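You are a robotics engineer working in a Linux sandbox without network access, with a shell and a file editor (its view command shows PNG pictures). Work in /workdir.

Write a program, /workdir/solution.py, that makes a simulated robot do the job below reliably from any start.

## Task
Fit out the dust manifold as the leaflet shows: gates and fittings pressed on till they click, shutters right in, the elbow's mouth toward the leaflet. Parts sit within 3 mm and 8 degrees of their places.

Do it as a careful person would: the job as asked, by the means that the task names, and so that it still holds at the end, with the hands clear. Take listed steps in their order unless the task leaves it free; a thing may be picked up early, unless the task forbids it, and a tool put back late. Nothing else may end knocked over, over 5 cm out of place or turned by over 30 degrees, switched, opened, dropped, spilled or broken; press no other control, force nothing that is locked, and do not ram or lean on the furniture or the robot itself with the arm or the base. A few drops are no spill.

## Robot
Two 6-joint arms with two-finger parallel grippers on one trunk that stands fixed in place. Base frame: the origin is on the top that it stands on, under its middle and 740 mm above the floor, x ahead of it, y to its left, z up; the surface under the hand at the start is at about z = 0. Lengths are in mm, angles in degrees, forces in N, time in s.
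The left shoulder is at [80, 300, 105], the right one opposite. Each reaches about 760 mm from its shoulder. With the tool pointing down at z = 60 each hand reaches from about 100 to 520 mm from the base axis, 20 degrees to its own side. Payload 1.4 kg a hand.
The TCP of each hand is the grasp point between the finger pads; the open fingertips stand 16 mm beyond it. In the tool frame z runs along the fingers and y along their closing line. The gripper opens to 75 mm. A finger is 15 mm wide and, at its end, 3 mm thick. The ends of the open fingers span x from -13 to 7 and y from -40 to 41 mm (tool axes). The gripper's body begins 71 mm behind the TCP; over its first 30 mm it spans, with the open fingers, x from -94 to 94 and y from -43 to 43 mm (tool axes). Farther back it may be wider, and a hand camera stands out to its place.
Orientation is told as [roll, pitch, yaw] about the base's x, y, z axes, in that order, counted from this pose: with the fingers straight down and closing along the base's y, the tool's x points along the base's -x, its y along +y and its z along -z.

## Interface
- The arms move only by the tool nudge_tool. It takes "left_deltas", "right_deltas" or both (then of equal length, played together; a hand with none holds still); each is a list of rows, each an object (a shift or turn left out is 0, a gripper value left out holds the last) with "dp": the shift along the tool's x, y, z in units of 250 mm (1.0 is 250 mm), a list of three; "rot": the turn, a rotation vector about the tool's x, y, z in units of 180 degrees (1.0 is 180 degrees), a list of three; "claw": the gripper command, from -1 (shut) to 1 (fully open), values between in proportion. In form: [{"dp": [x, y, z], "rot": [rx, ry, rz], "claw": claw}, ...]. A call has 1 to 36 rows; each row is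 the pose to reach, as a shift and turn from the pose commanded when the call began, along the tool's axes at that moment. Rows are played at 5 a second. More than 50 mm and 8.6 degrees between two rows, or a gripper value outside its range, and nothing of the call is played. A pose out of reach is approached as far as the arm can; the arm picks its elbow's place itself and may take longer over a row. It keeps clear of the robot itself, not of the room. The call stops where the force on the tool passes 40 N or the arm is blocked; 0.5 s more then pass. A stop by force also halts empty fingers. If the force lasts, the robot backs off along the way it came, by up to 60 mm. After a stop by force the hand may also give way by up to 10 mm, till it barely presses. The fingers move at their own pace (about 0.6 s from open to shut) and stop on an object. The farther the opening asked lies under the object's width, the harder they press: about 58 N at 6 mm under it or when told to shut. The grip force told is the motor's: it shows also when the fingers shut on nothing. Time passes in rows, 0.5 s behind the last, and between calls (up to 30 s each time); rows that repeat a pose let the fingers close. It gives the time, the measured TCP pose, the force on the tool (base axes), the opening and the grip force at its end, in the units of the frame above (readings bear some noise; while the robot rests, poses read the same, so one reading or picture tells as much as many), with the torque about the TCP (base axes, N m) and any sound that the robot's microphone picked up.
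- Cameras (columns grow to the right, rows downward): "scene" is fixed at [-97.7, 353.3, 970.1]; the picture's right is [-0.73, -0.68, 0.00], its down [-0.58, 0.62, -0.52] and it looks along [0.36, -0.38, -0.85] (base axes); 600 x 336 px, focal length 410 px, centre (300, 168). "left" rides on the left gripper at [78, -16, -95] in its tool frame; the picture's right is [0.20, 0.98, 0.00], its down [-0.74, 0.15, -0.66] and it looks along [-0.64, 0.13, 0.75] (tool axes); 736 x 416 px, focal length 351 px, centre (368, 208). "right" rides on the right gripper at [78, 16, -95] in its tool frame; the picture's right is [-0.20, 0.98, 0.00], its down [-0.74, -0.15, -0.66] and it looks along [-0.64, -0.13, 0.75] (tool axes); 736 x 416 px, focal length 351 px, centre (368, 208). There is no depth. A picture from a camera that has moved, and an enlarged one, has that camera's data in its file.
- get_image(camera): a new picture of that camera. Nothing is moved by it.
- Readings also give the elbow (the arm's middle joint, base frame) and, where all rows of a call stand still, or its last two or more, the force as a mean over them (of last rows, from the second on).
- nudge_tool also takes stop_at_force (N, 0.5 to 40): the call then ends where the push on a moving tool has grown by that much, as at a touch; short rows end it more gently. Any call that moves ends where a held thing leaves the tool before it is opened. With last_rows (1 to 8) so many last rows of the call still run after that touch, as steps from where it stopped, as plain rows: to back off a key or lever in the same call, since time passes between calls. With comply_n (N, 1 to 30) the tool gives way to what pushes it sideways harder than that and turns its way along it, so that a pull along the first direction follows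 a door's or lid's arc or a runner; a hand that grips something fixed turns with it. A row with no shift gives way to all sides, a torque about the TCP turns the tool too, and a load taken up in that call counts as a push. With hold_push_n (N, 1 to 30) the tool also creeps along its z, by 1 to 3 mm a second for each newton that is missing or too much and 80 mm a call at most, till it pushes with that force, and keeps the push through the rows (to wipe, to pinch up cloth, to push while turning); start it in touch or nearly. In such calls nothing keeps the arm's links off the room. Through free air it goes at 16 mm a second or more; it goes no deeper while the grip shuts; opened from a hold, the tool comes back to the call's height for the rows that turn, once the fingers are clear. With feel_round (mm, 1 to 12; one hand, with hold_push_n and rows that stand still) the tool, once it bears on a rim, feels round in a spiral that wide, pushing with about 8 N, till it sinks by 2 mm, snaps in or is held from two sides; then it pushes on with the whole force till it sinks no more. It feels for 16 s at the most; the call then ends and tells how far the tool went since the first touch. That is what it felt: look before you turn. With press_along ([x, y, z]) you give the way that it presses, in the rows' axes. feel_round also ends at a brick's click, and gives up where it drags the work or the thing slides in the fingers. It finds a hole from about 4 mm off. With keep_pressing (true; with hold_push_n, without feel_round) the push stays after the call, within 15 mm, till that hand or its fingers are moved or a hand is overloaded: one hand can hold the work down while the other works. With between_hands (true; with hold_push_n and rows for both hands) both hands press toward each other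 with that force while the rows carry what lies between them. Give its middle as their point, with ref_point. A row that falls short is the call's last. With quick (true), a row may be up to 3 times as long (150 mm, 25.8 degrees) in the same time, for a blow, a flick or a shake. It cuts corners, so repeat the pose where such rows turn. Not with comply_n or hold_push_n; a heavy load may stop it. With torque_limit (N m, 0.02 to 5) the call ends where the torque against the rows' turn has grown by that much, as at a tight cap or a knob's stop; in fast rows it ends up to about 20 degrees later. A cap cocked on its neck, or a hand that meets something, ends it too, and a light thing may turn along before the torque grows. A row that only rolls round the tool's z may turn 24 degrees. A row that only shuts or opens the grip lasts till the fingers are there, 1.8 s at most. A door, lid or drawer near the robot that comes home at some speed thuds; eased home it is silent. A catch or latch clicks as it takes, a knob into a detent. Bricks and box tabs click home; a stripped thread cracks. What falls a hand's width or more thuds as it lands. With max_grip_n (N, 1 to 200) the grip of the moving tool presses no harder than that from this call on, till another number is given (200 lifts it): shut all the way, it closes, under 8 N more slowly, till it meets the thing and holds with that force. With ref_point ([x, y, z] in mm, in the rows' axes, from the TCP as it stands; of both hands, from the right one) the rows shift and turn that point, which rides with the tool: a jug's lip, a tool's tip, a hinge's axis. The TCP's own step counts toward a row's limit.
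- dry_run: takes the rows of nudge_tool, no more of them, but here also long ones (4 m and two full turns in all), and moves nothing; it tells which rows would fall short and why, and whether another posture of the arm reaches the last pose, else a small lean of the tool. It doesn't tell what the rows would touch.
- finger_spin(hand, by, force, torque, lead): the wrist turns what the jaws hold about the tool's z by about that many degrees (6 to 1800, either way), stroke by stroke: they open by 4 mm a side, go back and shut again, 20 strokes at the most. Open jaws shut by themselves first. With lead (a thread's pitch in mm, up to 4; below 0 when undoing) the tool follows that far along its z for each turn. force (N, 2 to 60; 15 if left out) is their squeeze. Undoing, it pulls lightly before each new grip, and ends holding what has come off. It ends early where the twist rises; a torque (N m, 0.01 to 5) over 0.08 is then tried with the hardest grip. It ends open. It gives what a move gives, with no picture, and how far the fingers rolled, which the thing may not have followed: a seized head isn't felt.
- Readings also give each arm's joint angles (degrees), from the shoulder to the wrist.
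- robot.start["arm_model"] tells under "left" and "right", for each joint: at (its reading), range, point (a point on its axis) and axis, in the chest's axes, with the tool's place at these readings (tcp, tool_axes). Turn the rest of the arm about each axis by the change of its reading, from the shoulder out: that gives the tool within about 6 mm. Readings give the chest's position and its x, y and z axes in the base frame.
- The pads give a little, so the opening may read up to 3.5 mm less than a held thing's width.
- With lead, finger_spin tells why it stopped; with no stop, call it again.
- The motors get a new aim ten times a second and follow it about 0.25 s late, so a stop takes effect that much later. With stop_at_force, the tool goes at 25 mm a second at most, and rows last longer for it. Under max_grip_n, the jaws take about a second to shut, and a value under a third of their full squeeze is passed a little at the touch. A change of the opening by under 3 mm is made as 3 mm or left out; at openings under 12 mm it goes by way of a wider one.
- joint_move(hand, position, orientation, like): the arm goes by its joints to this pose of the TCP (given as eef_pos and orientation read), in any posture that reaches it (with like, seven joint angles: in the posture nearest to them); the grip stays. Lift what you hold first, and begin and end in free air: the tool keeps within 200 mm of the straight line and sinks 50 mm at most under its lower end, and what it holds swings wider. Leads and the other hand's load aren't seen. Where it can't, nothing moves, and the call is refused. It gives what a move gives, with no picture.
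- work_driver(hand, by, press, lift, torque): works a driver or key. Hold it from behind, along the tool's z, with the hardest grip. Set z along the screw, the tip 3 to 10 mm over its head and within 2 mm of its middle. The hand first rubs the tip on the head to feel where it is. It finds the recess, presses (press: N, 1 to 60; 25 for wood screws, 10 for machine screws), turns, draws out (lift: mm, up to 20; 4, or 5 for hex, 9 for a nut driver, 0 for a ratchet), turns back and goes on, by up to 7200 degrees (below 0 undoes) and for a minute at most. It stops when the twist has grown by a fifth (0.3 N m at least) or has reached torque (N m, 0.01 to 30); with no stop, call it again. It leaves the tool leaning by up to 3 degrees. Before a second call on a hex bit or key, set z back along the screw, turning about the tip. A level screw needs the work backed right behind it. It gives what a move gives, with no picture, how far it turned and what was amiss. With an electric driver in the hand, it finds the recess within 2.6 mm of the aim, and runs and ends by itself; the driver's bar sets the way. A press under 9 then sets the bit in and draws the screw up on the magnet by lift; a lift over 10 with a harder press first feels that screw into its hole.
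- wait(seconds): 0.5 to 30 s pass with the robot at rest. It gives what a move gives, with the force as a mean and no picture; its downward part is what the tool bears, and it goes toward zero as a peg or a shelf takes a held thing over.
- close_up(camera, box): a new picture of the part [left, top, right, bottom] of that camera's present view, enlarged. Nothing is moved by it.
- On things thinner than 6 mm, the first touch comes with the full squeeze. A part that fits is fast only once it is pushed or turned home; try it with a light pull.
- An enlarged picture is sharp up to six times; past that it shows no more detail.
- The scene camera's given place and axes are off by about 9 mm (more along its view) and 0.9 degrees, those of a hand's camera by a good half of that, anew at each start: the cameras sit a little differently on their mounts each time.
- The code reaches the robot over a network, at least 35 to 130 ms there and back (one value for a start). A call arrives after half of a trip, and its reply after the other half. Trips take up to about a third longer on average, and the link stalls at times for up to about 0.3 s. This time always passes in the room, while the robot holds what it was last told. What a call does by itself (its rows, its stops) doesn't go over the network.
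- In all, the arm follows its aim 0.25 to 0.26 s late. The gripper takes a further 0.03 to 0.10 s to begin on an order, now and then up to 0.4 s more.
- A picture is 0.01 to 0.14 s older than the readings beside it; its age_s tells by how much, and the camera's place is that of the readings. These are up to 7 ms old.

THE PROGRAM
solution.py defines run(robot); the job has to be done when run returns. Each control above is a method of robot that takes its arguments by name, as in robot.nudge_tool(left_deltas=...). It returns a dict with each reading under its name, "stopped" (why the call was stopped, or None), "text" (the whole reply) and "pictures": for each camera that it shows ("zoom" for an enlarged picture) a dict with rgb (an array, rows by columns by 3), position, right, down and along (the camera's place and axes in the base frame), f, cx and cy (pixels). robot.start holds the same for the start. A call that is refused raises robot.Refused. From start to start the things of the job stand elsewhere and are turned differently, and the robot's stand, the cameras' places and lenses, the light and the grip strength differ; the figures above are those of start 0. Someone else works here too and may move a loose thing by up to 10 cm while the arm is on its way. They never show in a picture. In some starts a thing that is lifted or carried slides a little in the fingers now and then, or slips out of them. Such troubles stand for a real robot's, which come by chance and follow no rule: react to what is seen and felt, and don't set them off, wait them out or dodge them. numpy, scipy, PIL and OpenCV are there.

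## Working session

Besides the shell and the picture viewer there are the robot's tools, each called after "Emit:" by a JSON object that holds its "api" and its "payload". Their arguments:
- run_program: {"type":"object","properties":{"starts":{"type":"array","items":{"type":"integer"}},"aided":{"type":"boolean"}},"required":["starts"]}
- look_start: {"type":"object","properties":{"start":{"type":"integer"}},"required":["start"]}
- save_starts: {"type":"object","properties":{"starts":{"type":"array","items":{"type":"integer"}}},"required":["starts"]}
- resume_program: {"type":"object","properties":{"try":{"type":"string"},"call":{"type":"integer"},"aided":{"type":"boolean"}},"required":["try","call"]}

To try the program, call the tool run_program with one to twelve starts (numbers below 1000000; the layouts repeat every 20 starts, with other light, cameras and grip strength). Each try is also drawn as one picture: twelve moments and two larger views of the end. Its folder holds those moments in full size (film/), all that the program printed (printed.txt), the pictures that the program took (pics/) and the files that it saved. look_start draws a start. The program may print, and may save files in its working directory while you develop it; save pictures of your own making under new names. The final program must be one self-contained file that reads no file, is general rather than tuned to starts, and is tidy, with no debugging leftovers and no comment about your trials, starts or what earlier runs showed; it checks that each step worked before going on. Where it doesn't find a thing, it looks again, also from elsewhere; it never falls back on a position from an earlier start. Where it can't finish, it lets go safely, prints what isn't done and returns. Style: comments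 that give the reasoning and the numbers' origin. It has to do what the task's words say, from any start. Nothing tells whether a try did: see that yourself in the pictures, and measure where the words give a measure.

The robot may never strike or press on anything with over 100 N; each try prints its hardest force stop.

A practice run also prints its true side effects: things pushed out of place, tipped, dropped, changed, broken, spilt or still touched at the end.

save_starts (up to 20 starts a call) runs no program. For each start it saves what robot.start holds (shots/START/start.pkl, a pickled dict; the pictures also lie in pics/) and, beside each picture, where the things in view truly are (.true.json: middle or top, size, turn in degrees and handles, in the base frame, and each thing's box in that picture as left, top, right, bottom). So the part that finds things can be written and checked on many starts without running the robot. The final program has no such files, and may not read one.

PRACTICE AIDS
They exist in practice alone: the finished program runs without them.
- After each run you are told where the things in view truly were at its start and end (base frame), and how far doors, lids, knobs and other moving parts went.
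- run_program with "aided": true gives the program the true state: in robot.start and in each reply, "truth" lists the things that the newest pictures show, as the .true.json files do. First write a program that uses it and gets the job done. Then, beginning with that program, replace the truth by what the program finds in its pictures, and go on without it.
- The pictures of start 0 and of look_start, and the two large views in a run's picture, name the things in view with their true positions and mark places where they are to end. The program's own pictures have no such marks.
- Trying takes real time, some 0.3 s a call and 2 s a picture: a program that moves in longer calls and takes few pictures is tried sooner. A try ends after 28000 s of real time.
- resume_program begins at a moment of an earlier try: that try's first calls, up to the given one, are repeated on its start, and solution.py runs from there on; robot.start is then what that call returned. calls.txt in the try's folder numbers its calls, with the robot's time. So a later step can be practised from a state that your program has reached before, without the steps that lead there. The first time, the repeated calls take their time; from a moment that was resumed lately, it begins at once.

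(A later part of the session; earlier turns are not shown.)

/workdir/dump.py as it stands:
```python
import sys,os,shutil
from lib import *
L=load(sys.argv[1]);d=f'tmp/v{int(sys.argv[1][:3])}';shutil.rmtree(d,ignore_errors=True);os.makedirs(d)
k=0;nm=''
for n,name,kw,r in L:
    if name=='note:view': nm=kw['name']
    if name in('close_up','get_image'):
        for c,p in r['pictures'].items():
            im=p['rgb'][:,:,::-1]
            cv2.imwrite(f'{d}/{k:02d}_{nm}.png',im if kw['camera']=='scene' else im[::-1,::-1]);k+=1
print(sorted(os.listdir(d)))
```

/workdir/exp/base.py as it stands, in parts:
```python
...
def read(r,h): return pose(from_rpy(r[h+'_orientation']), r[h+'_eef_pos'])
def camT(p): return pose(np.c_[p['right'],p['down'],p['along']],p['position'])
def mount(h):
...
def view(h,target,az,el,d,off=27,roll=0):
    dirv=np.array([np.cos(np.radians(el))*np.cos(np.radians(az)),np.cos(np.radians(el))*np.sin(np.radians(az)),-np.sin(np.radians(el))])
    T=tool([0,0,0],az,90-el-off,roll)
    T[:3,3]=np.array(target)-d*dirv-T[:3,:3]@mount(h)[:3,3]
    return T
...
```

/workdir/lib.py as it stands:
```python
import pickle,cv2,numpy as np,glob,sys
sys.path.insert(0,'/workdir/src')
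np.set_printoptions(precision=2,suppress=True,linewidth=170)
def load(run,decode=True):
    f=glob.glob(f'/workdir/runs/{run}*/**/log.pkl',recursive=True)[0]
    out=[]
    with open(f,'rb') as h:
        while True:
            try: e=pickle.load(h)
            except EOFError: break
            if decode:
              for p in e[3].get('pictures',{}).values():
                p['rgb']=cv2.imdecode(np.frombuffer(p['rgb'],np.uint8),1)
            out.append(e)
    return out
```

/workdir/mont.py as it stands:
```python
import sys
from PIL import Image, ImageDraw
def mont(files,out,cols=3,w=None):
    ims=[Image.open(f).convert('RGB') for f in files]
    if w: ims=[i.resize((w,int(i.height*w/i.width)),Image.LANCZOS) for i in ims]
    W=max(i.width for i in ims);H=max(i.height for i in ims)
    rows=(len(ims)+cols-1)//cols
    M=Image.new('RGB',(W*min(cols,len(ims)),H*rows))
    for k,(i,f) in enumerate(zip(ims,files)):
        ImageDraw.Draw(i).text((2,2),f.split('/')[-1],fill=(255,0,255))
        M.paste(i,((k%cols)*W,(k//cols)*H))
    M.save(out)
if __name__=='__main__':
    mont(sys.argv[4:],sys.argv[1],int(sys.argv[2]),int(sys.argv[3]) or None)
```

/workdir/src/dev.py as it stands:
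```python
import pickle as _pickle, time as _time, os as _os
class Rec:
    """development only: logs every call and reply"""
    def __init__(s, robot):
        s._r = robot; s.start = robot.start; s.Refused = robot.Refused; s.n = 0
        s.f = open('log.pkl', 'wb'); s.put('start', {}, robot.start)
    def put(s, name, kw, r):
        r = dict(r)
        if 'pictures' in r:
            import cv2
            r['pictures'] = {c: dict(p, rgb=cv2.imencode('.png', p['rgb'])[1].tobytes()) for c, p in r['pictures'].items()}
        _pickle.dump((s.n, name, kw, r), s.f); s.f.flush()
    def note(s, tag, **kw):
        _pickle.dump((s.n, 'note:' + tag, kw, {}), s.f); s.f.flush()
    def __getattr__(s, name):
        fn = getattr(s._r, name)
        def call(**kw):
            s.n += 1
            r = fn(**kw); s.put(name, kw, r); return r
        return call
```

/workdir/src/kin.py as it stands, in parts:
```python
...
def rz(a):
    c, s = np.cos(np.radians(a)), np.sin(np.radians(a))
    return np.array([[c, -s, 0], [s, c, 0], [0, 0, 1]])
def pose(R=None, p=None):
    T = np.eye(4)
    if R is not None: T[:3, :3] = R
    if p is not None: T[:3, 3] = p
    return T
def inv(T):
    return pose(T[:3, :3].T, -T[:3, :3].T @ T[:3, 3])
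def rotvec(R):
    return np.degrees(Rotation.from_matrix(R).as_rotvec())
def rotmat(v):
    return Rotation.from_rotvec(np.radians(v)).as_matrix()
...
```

View /workdir/tmp/m.png

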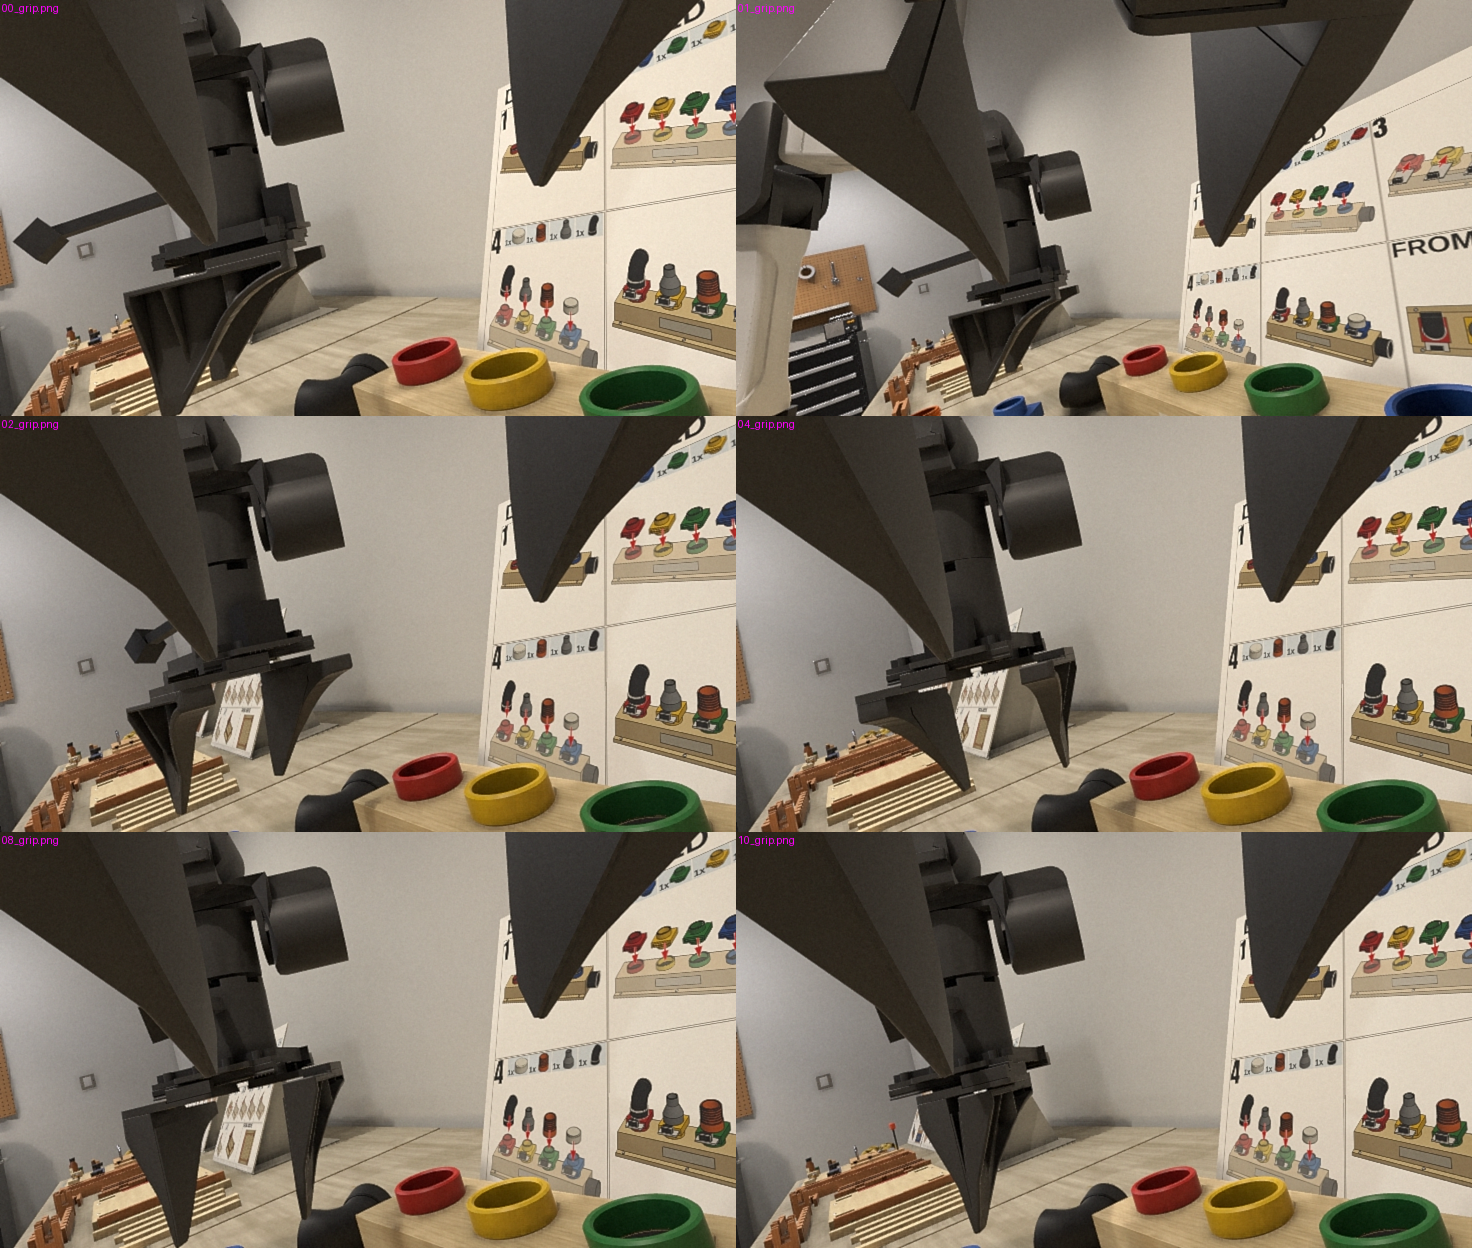

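```bash
cd /workdir
cat > src/mesh.py <<'EOF'
class Mesh:
    """Triangles (for hiding) and short pieces of their edges (for fitting)."""

    def __init__(self, *solids):
        tris, pieces = [], []
        for corners, faces in solids:
            tri = np.asarray(corners, float)[np.asarray(faces)]
            normal = np.cross(tri[:, 1] - tri[:, 0], tri[:, 2] - tri[:, 0])
            area = np.linalg.norm(normal, axis=1)
            tri, normal = tri[area > 1e-6], normal[area > 1e-6] / area[area > 1e-6, None]
            tris.append(tri)
            edges = {}
            for t, n in zip(np.round(tri, 4), normal):
                for i in range(3):
                    edges.setdefault(tuple(sorted((tuple(t[i]), tuple(t[i - 1])))), []).append(n)
            for (a, b), ns in edges.items():
                bend = ns[0] @ ns[1] if len(ns) > 1 else -1.0
                if bend > 0.99999:
                    continue
                a, b = np.array(a), np.array(b)
                length = np.linalg.norm(b - a)
                count = int(np.ceil(length / 3.2))
                for k in range(count):
                    pieces.append(np.r_[a + (b - a) * (k + 0.5) / count, (b - a) / length, ns[0], ns[-1], bend < 0.94, len(ns) == 1])
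        self.tris = np.concatenate(tris)
        self.normals = np.cross(self.tris[:, 1] - self.tris[:, 0], self.tris[:, 2] - self.tris[:, 0])
        e = np.array(pieces)
        self.at, self.along, self.n1, self.n2 = e[:, 0:3], e[:, 3:6], e[:, 6:9], e[:, 9:12]
        self.crease, self.seam = e[:, 12] > 0, e[:, 13] > 0
        self.corners = np.unique(np.round(self.tris.reshape(-1, 3), 3), axis=0)


def loft(rings, caps=False):
    """Skin over closed rings of equally many points; each runs anticlockwise about the way to the next."""
    rings = np.asarray(rings, float)
    m, n = rings.shape[:2]
    faces = []
    for i in range(m - 1):
        for j in range(n):
            a, b = i * n + j, i * n + (j + 1) % n
            faces += [(a, b, b + n), (a, b + n, a + n)]
    if caps:
        last = (m - 1) * n
        faces += [(0, j + 1, j) for j in range(1, n - 1)] + [(last, last + j, last + j + 1) for j in range(1, n - 1)]
    return rings.reshape(-1, 3), faces


def circle(r, z, n=40):
    a = np.arange(n) * 2 * np.pi / n
    return np.c_[r * np.cos(a), r * np.sin(a), np.full(n, z)]


def lathe(profile, n=40):
    return loft([circle(r, z, n) for r, z in profile])


def oblong(x0, x1, y0, y1, z):
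    return [(x0, y0, z), (x1, y0, z), (x1, y1, z), (x0, y1, z)]


def block(x0, x1, y0, y1, z0, z1):
    return loft([oblong(x0, x1, y0, y1, z0), oblong(x0, x1, y0, y1, z1)], caps=True)


def apply(T, points):
    return np.asarray(points, float) @ T[:3, :3].T + T[:3, 3]


def moved(T, solid):
    return apply(T, solid[0]), solid[1]
EOF
cat > src/vis.py <<'EOF'
import cv2

class View:
    def __init__(self, picture):
        self.rgb = picture['rgb']
        self.f, self.centre = picture['f'], np.array([picture['cx'] - 0.5, picture['cy'] - 0.5])
        R = np.c_[picture['right'], picture['down'], picture['along']]
        u, _, v = np.linalg.svd(R)
        self.T = pose(u @ v, picture['position'])
        self.size = np.array(self.rgb.shape[1::-1])
        self.smooth = cv2.GaussianBlur(self.rgb.astype(np.float32), (0, 0), 0.8)
        self.blind = np.zeros(self.rgb.shape[:2], np.uint8)

    def project(self, c):
        return c[..., :2] / np.maximum(c[..., 2:], 1e-3) * self.f + self.centre

    def inside(self, uv, margin=3):
        ok = np.all((uv > margin) & (uv < self.size - 1 - margin), axis=-1)
        i = np.clip(uv, 0, self.size - 1).astype(int)
        return ok & (self.blind[i[..., 1], i[..., 0]] == 0)


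def facing(mesh, M):
    """The triangles that face the camera, in the camera's frame (M: the mesh's pose in it)."""
    eye = inv(M)[:3, 3]
    tri = apply(M, mesh.tris[np.einsum('ij,ij->i', eye - mesh.tris[:, 0], mesh.normals) > 0])
    return tri[tri[:, :, 2].min(1) > 5]


def covered(rays, depths, tris):
    """Which rays (x/z, y/z) meet one of the triangles nearer than the given depths."""
    if not len(tris) or not len(rays):
        return np.zeros(len(rays), bool)
    flat = tris[:, :, :2] / tris[:, :, 2:]
    tris = tris[np.all((flat.max(1) > rays.min(0)) & (flat.min(1) < rays.max(0)), axis=1)]
    det = np.linalg.det(tris)
    tris = tris[np.abs(det) > 1e-3]
    w = np.linalg.inv(tris).astype(np.float32)
    ray = np.c_[rays, np.ones(len(rays))].astype(np.float32)
    a, b, c = (ray @ w[:, :, k].T for k in range(3))
    return np.any((np.minimum(np.minimum(a, b), c) >= 0) & ((a + b + c) * depths[:, None] > 1), axis=1)


class Edges:
    """The pieces of a mesh's edges that a view shows."""

    def __init__(self, view, mesh, M, others=(), most=500):
        sight = inv(M)[:3, 3] - mesh.at
        sight /= np.linalg.norm(sight, axis=1)[:, None]
        f1, f2 = np.einsum('ij,ij->i', sight, mesh.n1), np.einsum('ij,ij->i', sight, mesh.n2)
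        outline = f1 * f2 < 0
        c = apply(M, mesh.at)
        end_on = np.abs(np.einsum('ij,ij->i', sight, mesh.along)) > 0.93
        i = np.flatnonzero((outline | (mesh.crease & (f1 > 0))) & ~end_on & (c[:, 2] > 20) & view.inside(view.project(c)))
        if len(i) > most:
            i = i[np.linspace(0, len(i) - 1, most).astype(int)]
        own = facing(mesh, M)
        tris = np.concatenate([own] + [facing(m, P) for m, P in others])
        i = i[~covered(c[i, :2] / c[i, 2:], c[i, 2] - 0.7, tris)]
        self.index, self.at, self.along = i, mesh.at[i], mesh.along[i].copy()
        uv, normal = self.place(view, M)
        # an edge is on the rim of the picture of the thing where the thing lies on one side of it only
        c = c[i]
        far = np.full(len(i), 1e6)
        sides = [covered(c[:, :2] / c[:, 2:] + s * normal * 0.8 / c[:, 2:], far, own) for s in (1, -1)]
        self.rim = sides[0] != sides[1]
        self.along[sides[0] & self.rim] *= -1

    def place(self, view, M):
        c = apply(M, self.at)
        uv = view.project(c)
        t = view.project(c + 0.1 * self.along @ M[:3, :3].T) - uv
        t /= np.maximum(np.linalg.norm(t, axis=1), 1e-9)[:, None]
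        return uv, np.c_[t[:, 1], -t[:, 0]]

    def jacobian(self, view, M, normal, pivot):
        """Pixels along the normal per mm of shift and per degree of turn about the pivot (camera axes)."""
        c = apply(M, self.at)
        g = np.c_[normal, -np.einsum('ij,ij->i', normal, c[:, :2]) / c[:, 2]] * (view.f / c[:, 2:])
        return np.c_[g, np.radians(np.cross(c - pivot, g))]


def profiles(image, uv, normal, steps, spread):
    """The image along each normal, averaged over a short way along the edge."""
    side = np.c_[-normal[:, 1], normal[:, 0]]
    total = 0
    for s in (-spread, 0, spread):
        p = (uv[:, None] + steps[None, :, None] * normal[:, None] + s * side[:, None]).astype(np.float32)
        total = total + cv2.remap(image, p[..., 0], p[..., 1], cv2.INTER_LINEAR, borderMode=cv2.BORDER_REPLICATE)
    return total / 3


def edge_peaks(view, uv, normal, reach, spread):
    """Places (pixels along the normal) and strengths (0..1) of the picture's edges near each point."""
    steps = np.arange(-np.ceil(reach) - 2, np.ceil(reach) + 2.1)
    p = profiles(view.smooth, uv, normal, steps, spread)
    level = (p[:, 2:] + p[:, :-2]).mean(2) / 2 + 40
    d = p[:, 2:] - p[:, :-2]
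    g = np.linalg.norm(d, axis=2)
    a, b, c = g[:, :-2], g[:, 1:-1], g[:, 2:]
    peak = (b > a) & (b >= c)
    where = steps[2:-2] + np.where(peak, 0.5 * (a - c) / np.minimum(a - 2 * b + c, -1e-6), 0)
    contrast = b / level[:, 1:-1]
    strength = np.where(peak & (contrast > 0.03), contrast / (contrast + 0.12), 0)
    return where, strength, d[:, 1:-1]


def shifted(M, x, pivot):
    R = rotmat(x[3:])
    return pose(R, pivot + x[:3] - R @ pivot) @ M
EOF
cat > src/shapes0.py <<'EOF'
def gate_mesh(r=20,ri=16,ch=1.2,z0=17,z1=32.5,H=49,x0=-30,x1=30,w=28,sz=24.7,mh=4,mw=25.5,sh=2.4,sw=23.5,sd=2,chb=1.2):
    def slot(x,hw,hh): return [(x,-hw,sz-hh),(x,hw,sz-hh),(x,hw,sz+hh),(x,-hw,sz+hh)]
    def face(x): return [(x,-w,z0),(x,w,z0),(x,w,z1),(x,-w,z1)]
    body=loft([slot(x0+12,sw,sh),slot(x0+sd,sw,sh),slot(x0,mw,mh),face(x0),face(x1)],caps=True)
    return Mesh(body,lathe([(r,z1),(r,H-ch),(r-ch,H),(ri,H),(ri,z1)]),lathe([(ri,z0),(ri,0),(r-chb,0),(r,chb),(r,z0)]))
def shutter_mesh(w=23,L=76,t=4,hx0=1,hx1=11,hw=12,H=20):
    return Mesh(block(0,L,-w,w,0,t),block(hx0,hx1,-hw,hw,t,H))
def manifold_mesh(pitch=90,top=60,rh=15,ro=24.5,ri=20.5,ch=1.2,cho=.6,hw=40,y0=-180,y1=180):
    s=[block(-hw,hw,y0,y1,8,top)]
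    for k in range(4):
        s.append(moved(pose(None,[0,(1.5-k)*pitch,top]),lathe([(ro,0),(ro,rh-cho),(ro-cho,rh),(ri+ch,rh),(ri,rh-ch),(ri,0)])))
    return Mesh(*s)
def cap_mesh(r=24.5,H=24,ch=1.5): return Mesh(lathe([(0,16),(20.5,16),(20.5,0),(r,0),(r,H-ch),(r-ch,H),(0,H)]))
EOF
cat > tmp/fitlib.py <<'EOF'
import sys; sys.path.insert(0,'/workdir')
from lib import *
import time
for f in ('src/kin.py','src/mesh.py','src/vis.py','src/shapes0.py','exp/base.py'): exec(open('/workdir/'+f).read())
def views(run):
    out=[];last=None;nm=''
    for n,name,kw,r in load(run):
        if 'left_eef_pos' in r: last=r
        if name=='note:view': nm=kw['name']
        if name in('close_up','get_image'):
            v=View(list(r['pictures'].values())[0]);v.name=nm;v.hand=kw['camera'];v.r=last;v.truth=r.get('truth');out.append(v)
    return out
def draw(v,items,scale=1):
    im=cv2.resize(v.rgb,None,fx=scale,fy=scale,interpolation=cv2.INTER_CUBIC) if scale!=1 else v.rgb.copy()
    for mesh,M in items:
        e=Edges(v,mesh,M,[(m,P) for m,P in items if m is not mesh or P is not M],3000);uv,n=e.place(v,M)
        for p,r in zip(uv,e.rim):
            q=np.round((p+.5)*scale-.5).astype(int); im[q[1]:q[1]+1+(scale>1),q[0]:q[0]+1+(scale>1)]=(255,0,255) if r else (0,255,255)
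    return im[::-1,::-1] if v.hand!='scene' else im
def save(ims,out,cols=2):
    H=max(i.shape[0] for i in ims);W=max(i.shape[1] for i in ims);rows=(len(ims)+cols-1)//cols
    M=np.zeros((H*rows,W*cols,3),np.uint8)
    for k,i in enumerate(ims): M[k//cols*H:k//cols*H+i.shape[0],k%cols*W:k%cols*W+i.shape[1]]=i
    cv2.imwrite(out,M[:,:,::-1])
def match(v,e,M,sig,rimonly=False):
    uv,n=e.place(v,M);px=v.f/apply(M,e.at)[:,2];s=np.maximum(sig*px,.5)
    wh,st,d=edge_peaks(v,uv,n,3*s.max(),max(1,px.mean()*.6))
    w=st*np.exp(-.5*(wh/s[:,None])**2);k=w.argmax(1);i=np.arange(len(k))
    W=w[i,k]
    if rimonly: W=W*np.where(e.rim,1,.3)
    return n,wh[i,k],W,px
def fit(v,mesh,M,sigs=(6,4,3,2,1.5,1,.7,.5,.35,.25),prior=(15,5),others=()):
    for sig in sigs:
        e=Edges(v,mesh,M,others)
        for _ in range(3):
            n,r,W,px=match(v,e,M,sig,sig>.9);pv=apply(M,e.at).mean(0);J=e.jacobian(v,M,n,pv);W=W/(px*sig)**2
            x=np.linalg.solve(J.T@(J*W[:,None])+np.diag([prior[0]**-2]*3+[prior[1]**-2]*3)*20,J.T@(W*r));M=shifted(M,x,pv)
    n,r,W,px=match(v,e,M,.3)
    return M,W.mean()
def search(v,mesh,M,rng=25,step=5,tries=6):
    e=Edges(v,mesh,M,(),200);c=[]
    for dx in np.arange(-rng,rng+1,step/2):
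        for dy in np.arange(-rng,rng+1,step/2):
            P=pose(None,[dx,dy,0])@M;n,r,W,px=match(v,e,P,1.5,True);c.append((W.mean(),dx,dy))
    c.sort(reverse=True)
    return max([fit(v,mesh,pose(None,[dx,dy,0])@M,(2,1.5,1,.7,.5,.35,.25)) for _,dx,dy in c[:tries]],key=lambda t:t[1])
def bundle(vs,Ms,build,p,free,iters=8,sig=.3,others=None):
    p=dict(p)
    for it in range(iters):
        mesh=build(**p);pert=[build(**dict(p,**{k:p[k]+.001})) for k in free]
        nf=len(free);Hs=np.eye(nf)*1.;g=np.zeros(nf);keep=[]
        sg=sig*(2.5 if it<2 else 1.5 if it<4 else 1)
        for j,v in enumerate(vs):
            M=Ms[j];e=Edges(v,mesh,M,others[j] if others else (),1500);n,r,W,px=match(v,e,M,sg);pv=apply(M,e.at).mean(0);J=e.jacobian(v,M,n,pv);W=W/(px*sg)**2
            uv=v.project(apply(M,e.at))
            from scipy.spatial import cKDTree
            Jp=np.array([np.clip(((v.project(apply(M,m.at[cKDTree(m.at).query(e.at)[1]]))-uv)*n).sum(1)/.001,-3*px,3*px) for m in pert]).T
            A=J.T@(J*W[:,None])+np.eye(6)*.1;B=J.T@(Jp*W[:,None]);b=J.T@(W*r)
            Hs+=Jp.T@(Jp*W[:,None])-B.T@np.linalg.solve(A,B);g+=Jp.T@(W*r)-B.T@np.linalg.solve(A,b);keep.append((A,B,b,pv))
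        d=np.linalg.solve(Hs,g)
        for k,x in zip(free,d): p[k]+=x
        for j,(A,B,b,pv) in enumerate(keep): Ms[j]=shifted(Ms[j],np.linalg.solve(A,b-B@d),pv)
    sd=np.sqrt(np.diag(np.linalg.inv(Hs)))
    print(' '.join(f'{k}={p[k]:.2f}({s:.2f})' for k,s in zip(free,sd)))
    return p,Ms
import inspect
def defaults(f): return {k:float(q.default) for k,q in inspect.signature(f).parameters.items()}
EOF
cat > tmp/f1.py <<'EOF'
exec(open('/workdir/tmp/fitlib.py').read())
V=views('006');G={'yellow':([300,127,0],-72),'blue':([336,266,0],142),'red':([334,-121,0],-151)}
vs=[v for v in V if v.name in G];mesh=gate_mesh();Ms=[]
for v in vs:
    t=time.time();W=pose(rz(G[v.name][1]+90),G[v.name][0]);M,s=search(v,mesh,inv(v.T)@W);Ms.append(M)
    D=v.T@M;print(v.name,'%.2f'%s,D[:3,3]-W[:3,3],rotvec(D[:3,:3]@W[:3,:3].T),'%.1f'%(time.time()-t))
pickle.dump(Ms,open('tmp/gM.pkl','wb'))
save([draw(v,[(mesh,M)])[:,150:620] for v,M in zip(vs,Ms)],'tmp/m.png',4)
EOF
python3 tmp/f1.py
```

```text
yellow 0.51 [-0.68 -9.11 11.64] [ 0.23 -4.1   7.33] 0.5
yellow 0.44 [ 2.95 -6.21 17.68] [-1.82 -3.55  8.12] 0.6
yellow 0.35 [ -7.21 -16.4   26.08] [-5.02 -1.91  6.86] 0.6
yellow 0.43 [ 1.17 12.84 10.65] [-0.05 -0.56  7.07] 0.5
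yellow 0.46 [4.09 6.44 9.91] [ 0.84 -2.43  7.21] 0.5
blue 0.42 [ 0.92 -5.94 22.11] [-2.41 -4.99  7.26] 0.5
blue 0.25 [-5.22 11.65 11.91] [-1.53  1.89  6.37] 0.5
red 0.54 [-5.11  0.15  2.03] [ 1.06 -0.38  5.82] 0.5
red 0.45 [-2.76  2.41  4.01] [-1.44 -2.31  4.87] 0.5
red 0.43 [ 3.01 -5.46  3.76] [-1.63 -3.2   5.06] 0.5
red 0.36 [-12.5    7.72   1.4 ] [-1.09  0.3   5.1 ] 0.6
```

View /workdir/tmp/m.png

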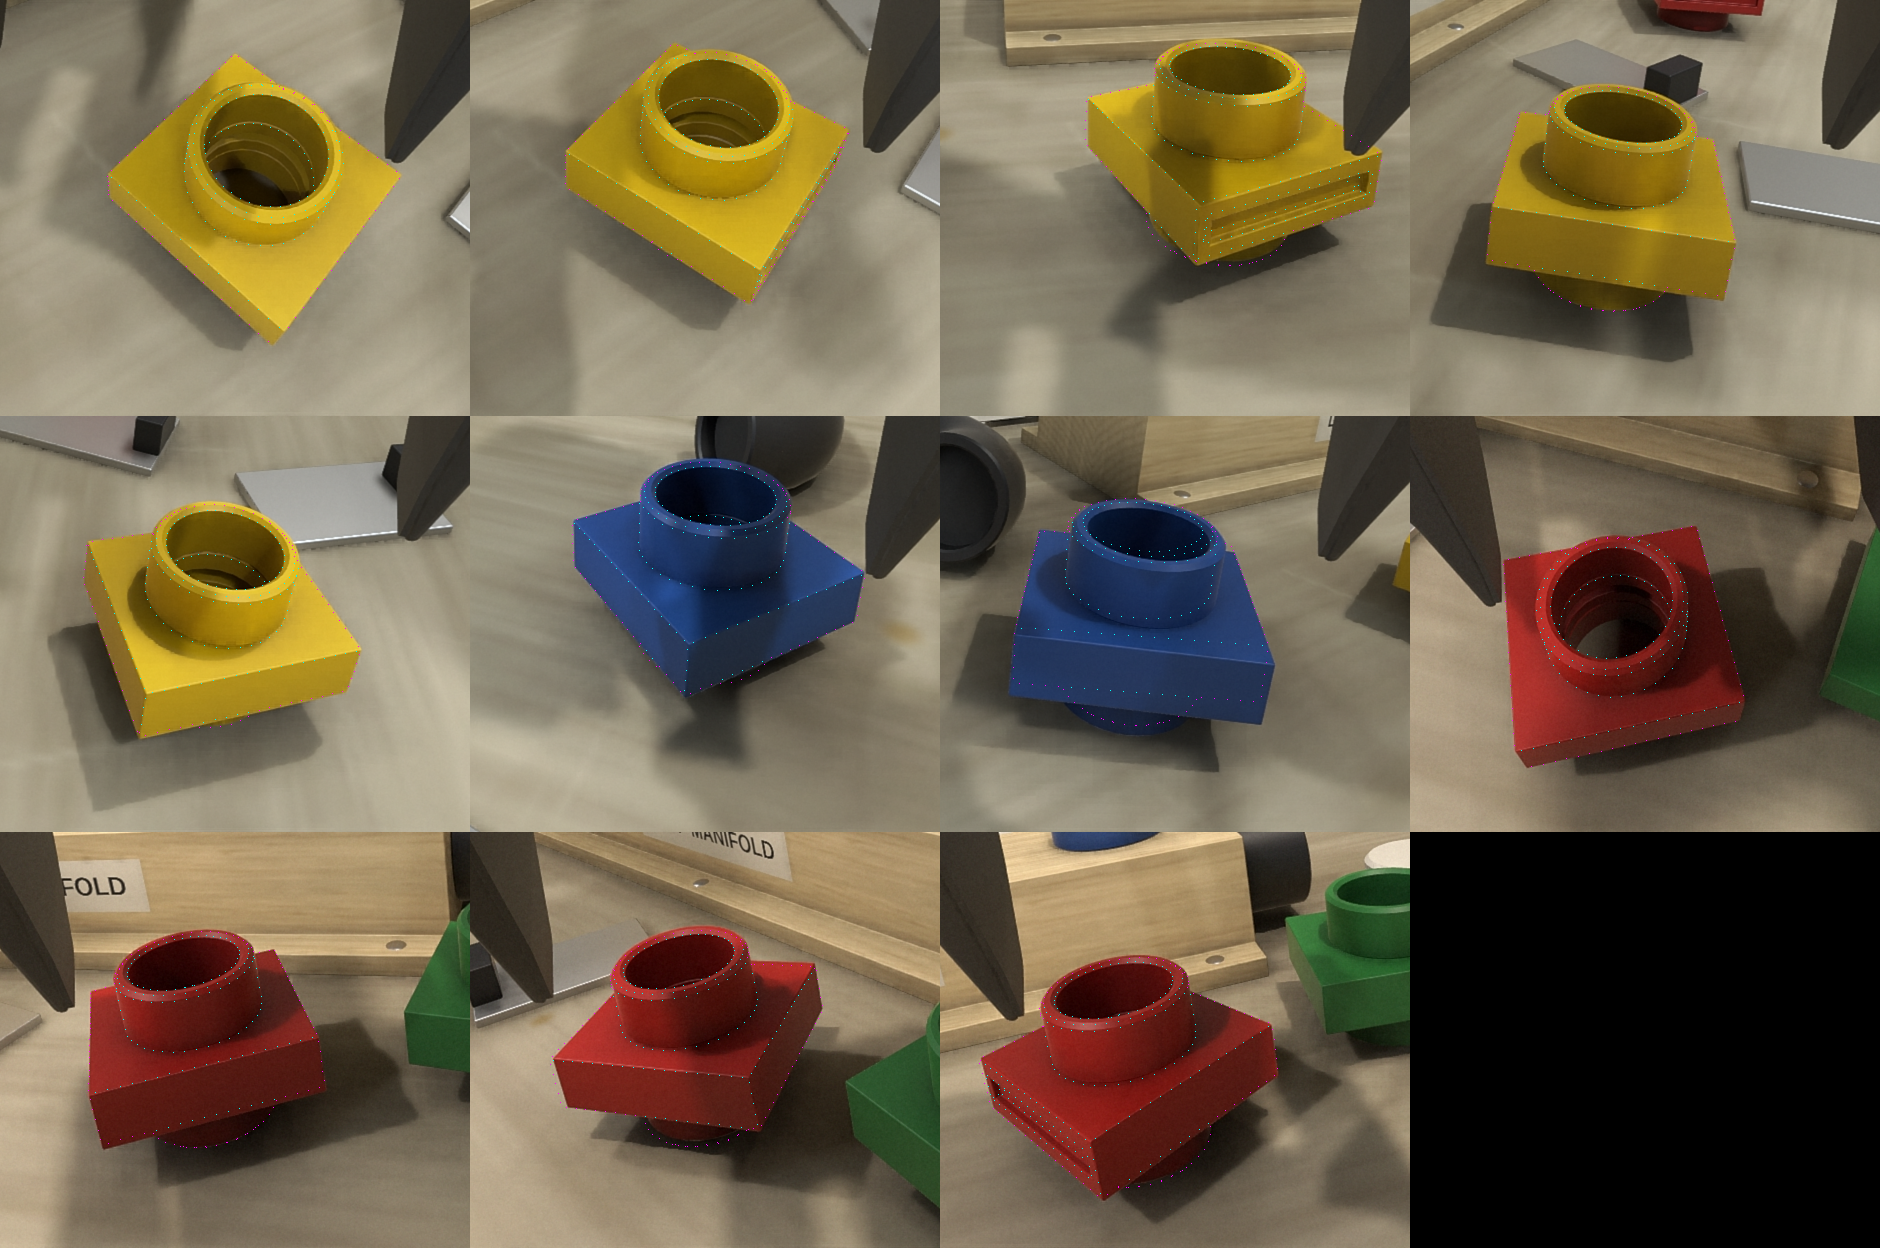

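```bash
cd /workdir; cat > tmp/f2.py <<'EOF'
exec(open('/workdir/tmp/fitlib.py').read())
V=views('006');G={'yellow':([300,127,0],-72),'blue':([336,266,0],142),'red':([334,-121,0],-151)}
vs=[v for v in V if v.name in G];Ms=pickle.load(open('tmp/gM.pkl','rb'))
p=defaults(gate_mesh);p.update(z0=16,z1=33,H=49.5,sz=24.5)
for k in range(2):
    mesh=gate_mesh(**p)
    for j,v in enumerate(vs):
        Ms[j]=max([fit(v,mesh,pose(None,np.random.randn(3)*[1,1,3]*(i>0))@Ms[j],(2,1.5,1,.7,.5,.35,.25)) for i in range(6)],key=lambda t:t[1])[0]
    p,Ms=bundle(vs,Ms,gate_mesh,p,['r','ri','ch','z0','H','x0','x1','sz','mh','mw','sh','sw','sd'],sig=.2)
mesh=gate_mesh(**p)
for v,M in zip(vs,Ms):
    W=pose(rz(G[v.name][1]+90),G[v.name][0]);M,s=fit(v,mesh,M,(.3,.2));D=v.T@M;print(v.name,'%.2f'%s,D[:3,3]-W[:3,3],rotvec(D[:3,:3]@W[:3,:3].T))
pickle.dump(Ms,open('tmp/gM.pkl','wb'))
save([draw(vs[j],[(mesh,Ms[j])],3)[60:960,750:1800] for j in (2,10)],'tmp/m.png',2)
EOF
python3 tmp/f2.py
```

```text
r=20.05(0.02) ri=15.94(0.02) ch=-0.02(0.02) z0=16.06(0.03) H=49.19(0.03) x0=-30.13(0.03) x1=30.06(0.03) sz=24.33(0.07) mh=3.72(0.06) mw=24.71(0.13) sh=2.40(0.06) sw=23.59(0.18) sd=1.42(0.07)
r=20.07(0.02) ri=15.95(0.02) ch=-0.06(0.02) z0=16.03(0.03) H=49.24(0.03) x0=-30.15(0.03) x1=30.07(0.03) sz=24.31(0.06) mh=3.77(0.05) mw=24.75(0.13) sh=2.42(0.06) sw=23.62(0.18) sd=1.43(0.07)
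yellow 0.61 [-0.11 -9.62 10.56] [-0.23 -4.45  7.28]
yellow 0.57 [ 3.99 -7.09 16.51] [-2.19 -3.98  8.06]
yellow 0.54 [ -3.36 -17.9   24.89] [-6.14 -3.72  7.65]
yellow 0.58 [ 1.84 11.45 10.01] [-1.17 -1.04  7.14]
yellow 0.65 [3.91 5.38 9.05] [ 0.19 -2.18  7.19]
blue 0.56 [ 3.26 -5.26 20.98] [-2.18 -6.05  7.35]
blue 0.58 [-7.23 14.39 12.01] [-0.48 -1.93  6.74]
red 0.64 [-4.42  0.51  0.81] [ 1.25 -0.99  5.78]
red 0.60 [-1.44  3.21  3.09] [-0.72 -3.42  4.82]
red 0.60 [ 6.28 -0.75  1.63] [ 0.08 -5.06  4.7 ]
red 0.54 [-9.3   7.59 -0.41] [-1.21 -0.86  4.87]
```

View /workdir/tmp/m.png

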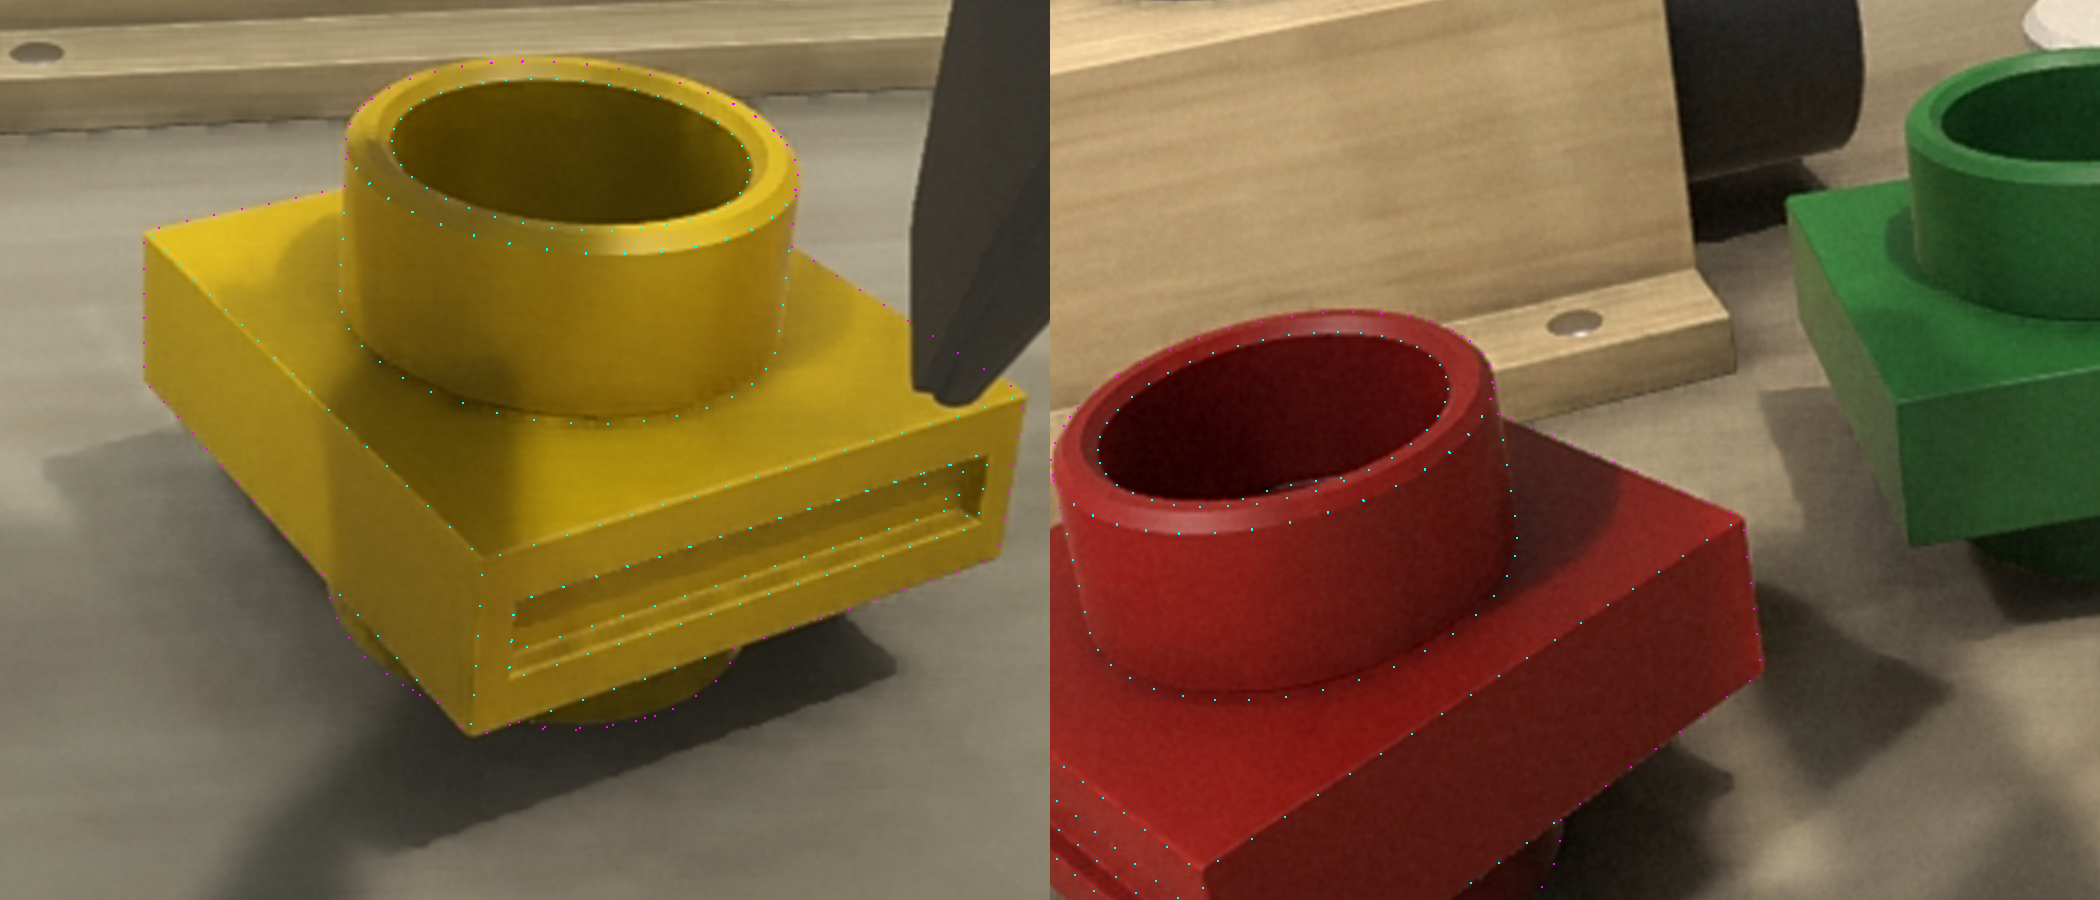

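```bash
cd /workdir; sed -i "s/p.update(z0=16,z1=33,H=49.5,sz=24.5)/p.update(z0=16,z1=33,H=49,sz=24.4,ch=1.8,chb=2,r=19.8,mh=3.8,mw=24.8,sd=1.5,sw=23.5)/; s/'sh','sw','sd'\]/'sh','sw','sd','chb']/; s/^save.*/save([draw(vs[j],[(mesh,Ms[j])],2)[40:640,500:1200] for j in (2,6)],'tmp\/m.png',2)/" tmp/f2.py; python3 tmp/f2.py
```

```text
r=19.65(0.02) ri=15.90(0.02) ch=1.69(0.03) z0=16.24(0.04) H=49.32(0.03) x0=-30.04(0.03) x1=29.99(0.03) sz=24.41(0.07) mh=3.67(0.06) mw=24.58(0.14) sh=2.43(0.06) sw=23.69(0.35) sd=1.32(0.08) chb=1.96(0.06)
r=19.50(0.02) ri=15.90(0.02) ch=1.28(0.03) z0=16.26(0.04) H=49.38(0.03) x0=-30.05(0.03) x1=29.99(0.03) sz=24.44(0.07) mh=3.66(0.06) mw=24.57(0.14) sh=2.44(0.06) sw=23.80(0.37) sd=1.32(0.08) chb=1.88(0.06)
yellow 0.51 [-0.22 -9.55 10.9 ] [-0.37 -4.58  7.3 ]
yellow 0.48 [ 3.73 -6.83 16.76] [-2.09 -4.01  8.12]
yellow 0.50 [ -4.59 -17.69  25.2 ] [-6.05 -3.23  7.61]
yellow 0.52 [ 0.9  13.6  10.27] [ 0.35 -0.51  7.04]
yellow 0.57 [3.93 6.   9.37] [ 0.5  -2.21  7.17]
blue 0.50 [ 2.69 -5.44 21.07] [-2.21 -5.65  7.39]
blue 0.52 [-9.16 15.62 12.15] [ 0.79 -0.16  6.48]
red 0.52 [-4.53  0.49  1.14] [ 1.43 -1.16  5.78]
red 0.56 [-3.25  2.08  3.5 ] [-1.28 -2.26  4.87]
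red 0.52 [ 5.61 -1.97  1.97] [-0.52 -4.67  4.77]
red 0.49 [-10.78   7.48  -0.01] [-1.03  0.25  4.94]
```

View /workdir/tmp/m.png

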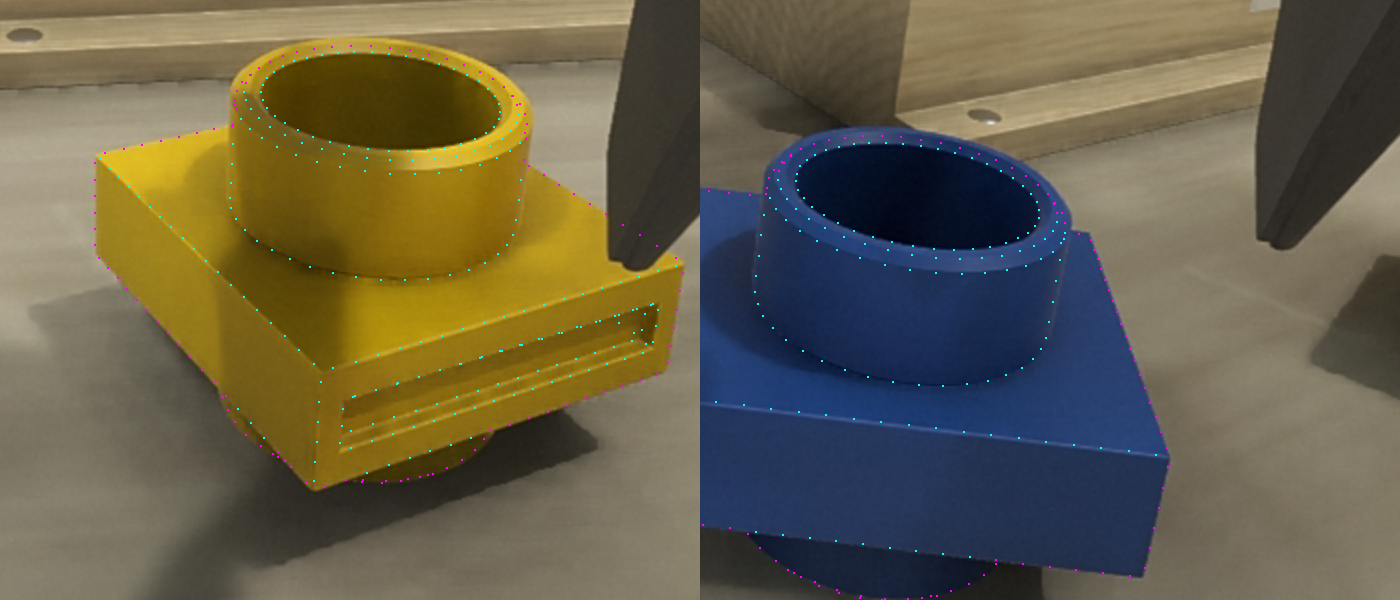

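```bash
cd /workdir; sed -i "s/(r-ch,H),(ri,H),(ri,z1)/(r-ch,H),(ri+chi,H),(ri,H-chi),(ri,z1)/; s/chb=1.2)/chb=1.2,chi=1.5)/" src/shapes0.py; sed -i "s/ch=1.8,chb=2,r=19.8/ch=1.5,chb=1.5,r=20,ri=16/; s/H=49,/H=49.4,/; s/'sd','chb'\]/'sd','chb','chi']/" tmp/f2.py; python3 tmp/f2.py
```

```text
r=20.09(0.02) ri=15.94(0.02) ch=1.22(0.02) z0=16.33(0.04) H=50.41(0.03) x0=-30.03(0.03) x1=29.99(0.03) sz=24.45(0.07) mh=3.73(0.06) mw=24.57(0.13) sh=2.41(0.06) sw=23.75(0.35) sd=1.40(0.07) chb=2.35(0.05) chi=1.23(0.02)
r=20.09(0.02) ri=15.94(0.02) ch=1.22(0.02) z0=16.35(0.04) H=50.42(0.03) x0=-30.04(0.03) x1=29.99(0.03) sz=24.43(0.06) mh=3.76(0.05) mw=24.57(0.13) sh=2.41(0.06) sw=23.80(0.36) sd=1.44(0.07) chb=2.37(0.05) chi=1.23(0.02)
yellow 0.58 [-0.33 -9.4  10.94] [-0.06 -4.38  7.31]
yellow 0.54 [ 3.47 -6.63 16.99] [-1.95 -3.79  8.1 ]
yellow 0.58 [ -4.56 -17.69  25.31] [-6.2  -3.57  7.54]
yellow 0.64 [ 0.93 13.45 10.33] [ 0.01 -0.56  7.04]
yellow 0.64 [3.91 6.11 9.49] [ 0.51 -2.15  7.16]
blue 0.59 [ 2.62 -5.46 21.18] [-2.17 -5.83  7.41]
blue 0.62 [-8.62 15.29 12.15] [ 0.16 -1.    6.57]
red 0.59 [-4.67  0.4   1.21] [ 1.24 -0.83  5.79]
red 0.64 [-3.02  2.2   3.44] [-1.19 -2.59  4.86]
red 0.63 [ 5.63 -1.89  1.99] [-0.31 -4.72  4.79]
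red 0.56 [-10.46   7.48  -0.08] [-1.29 -0.33  4.82]
```

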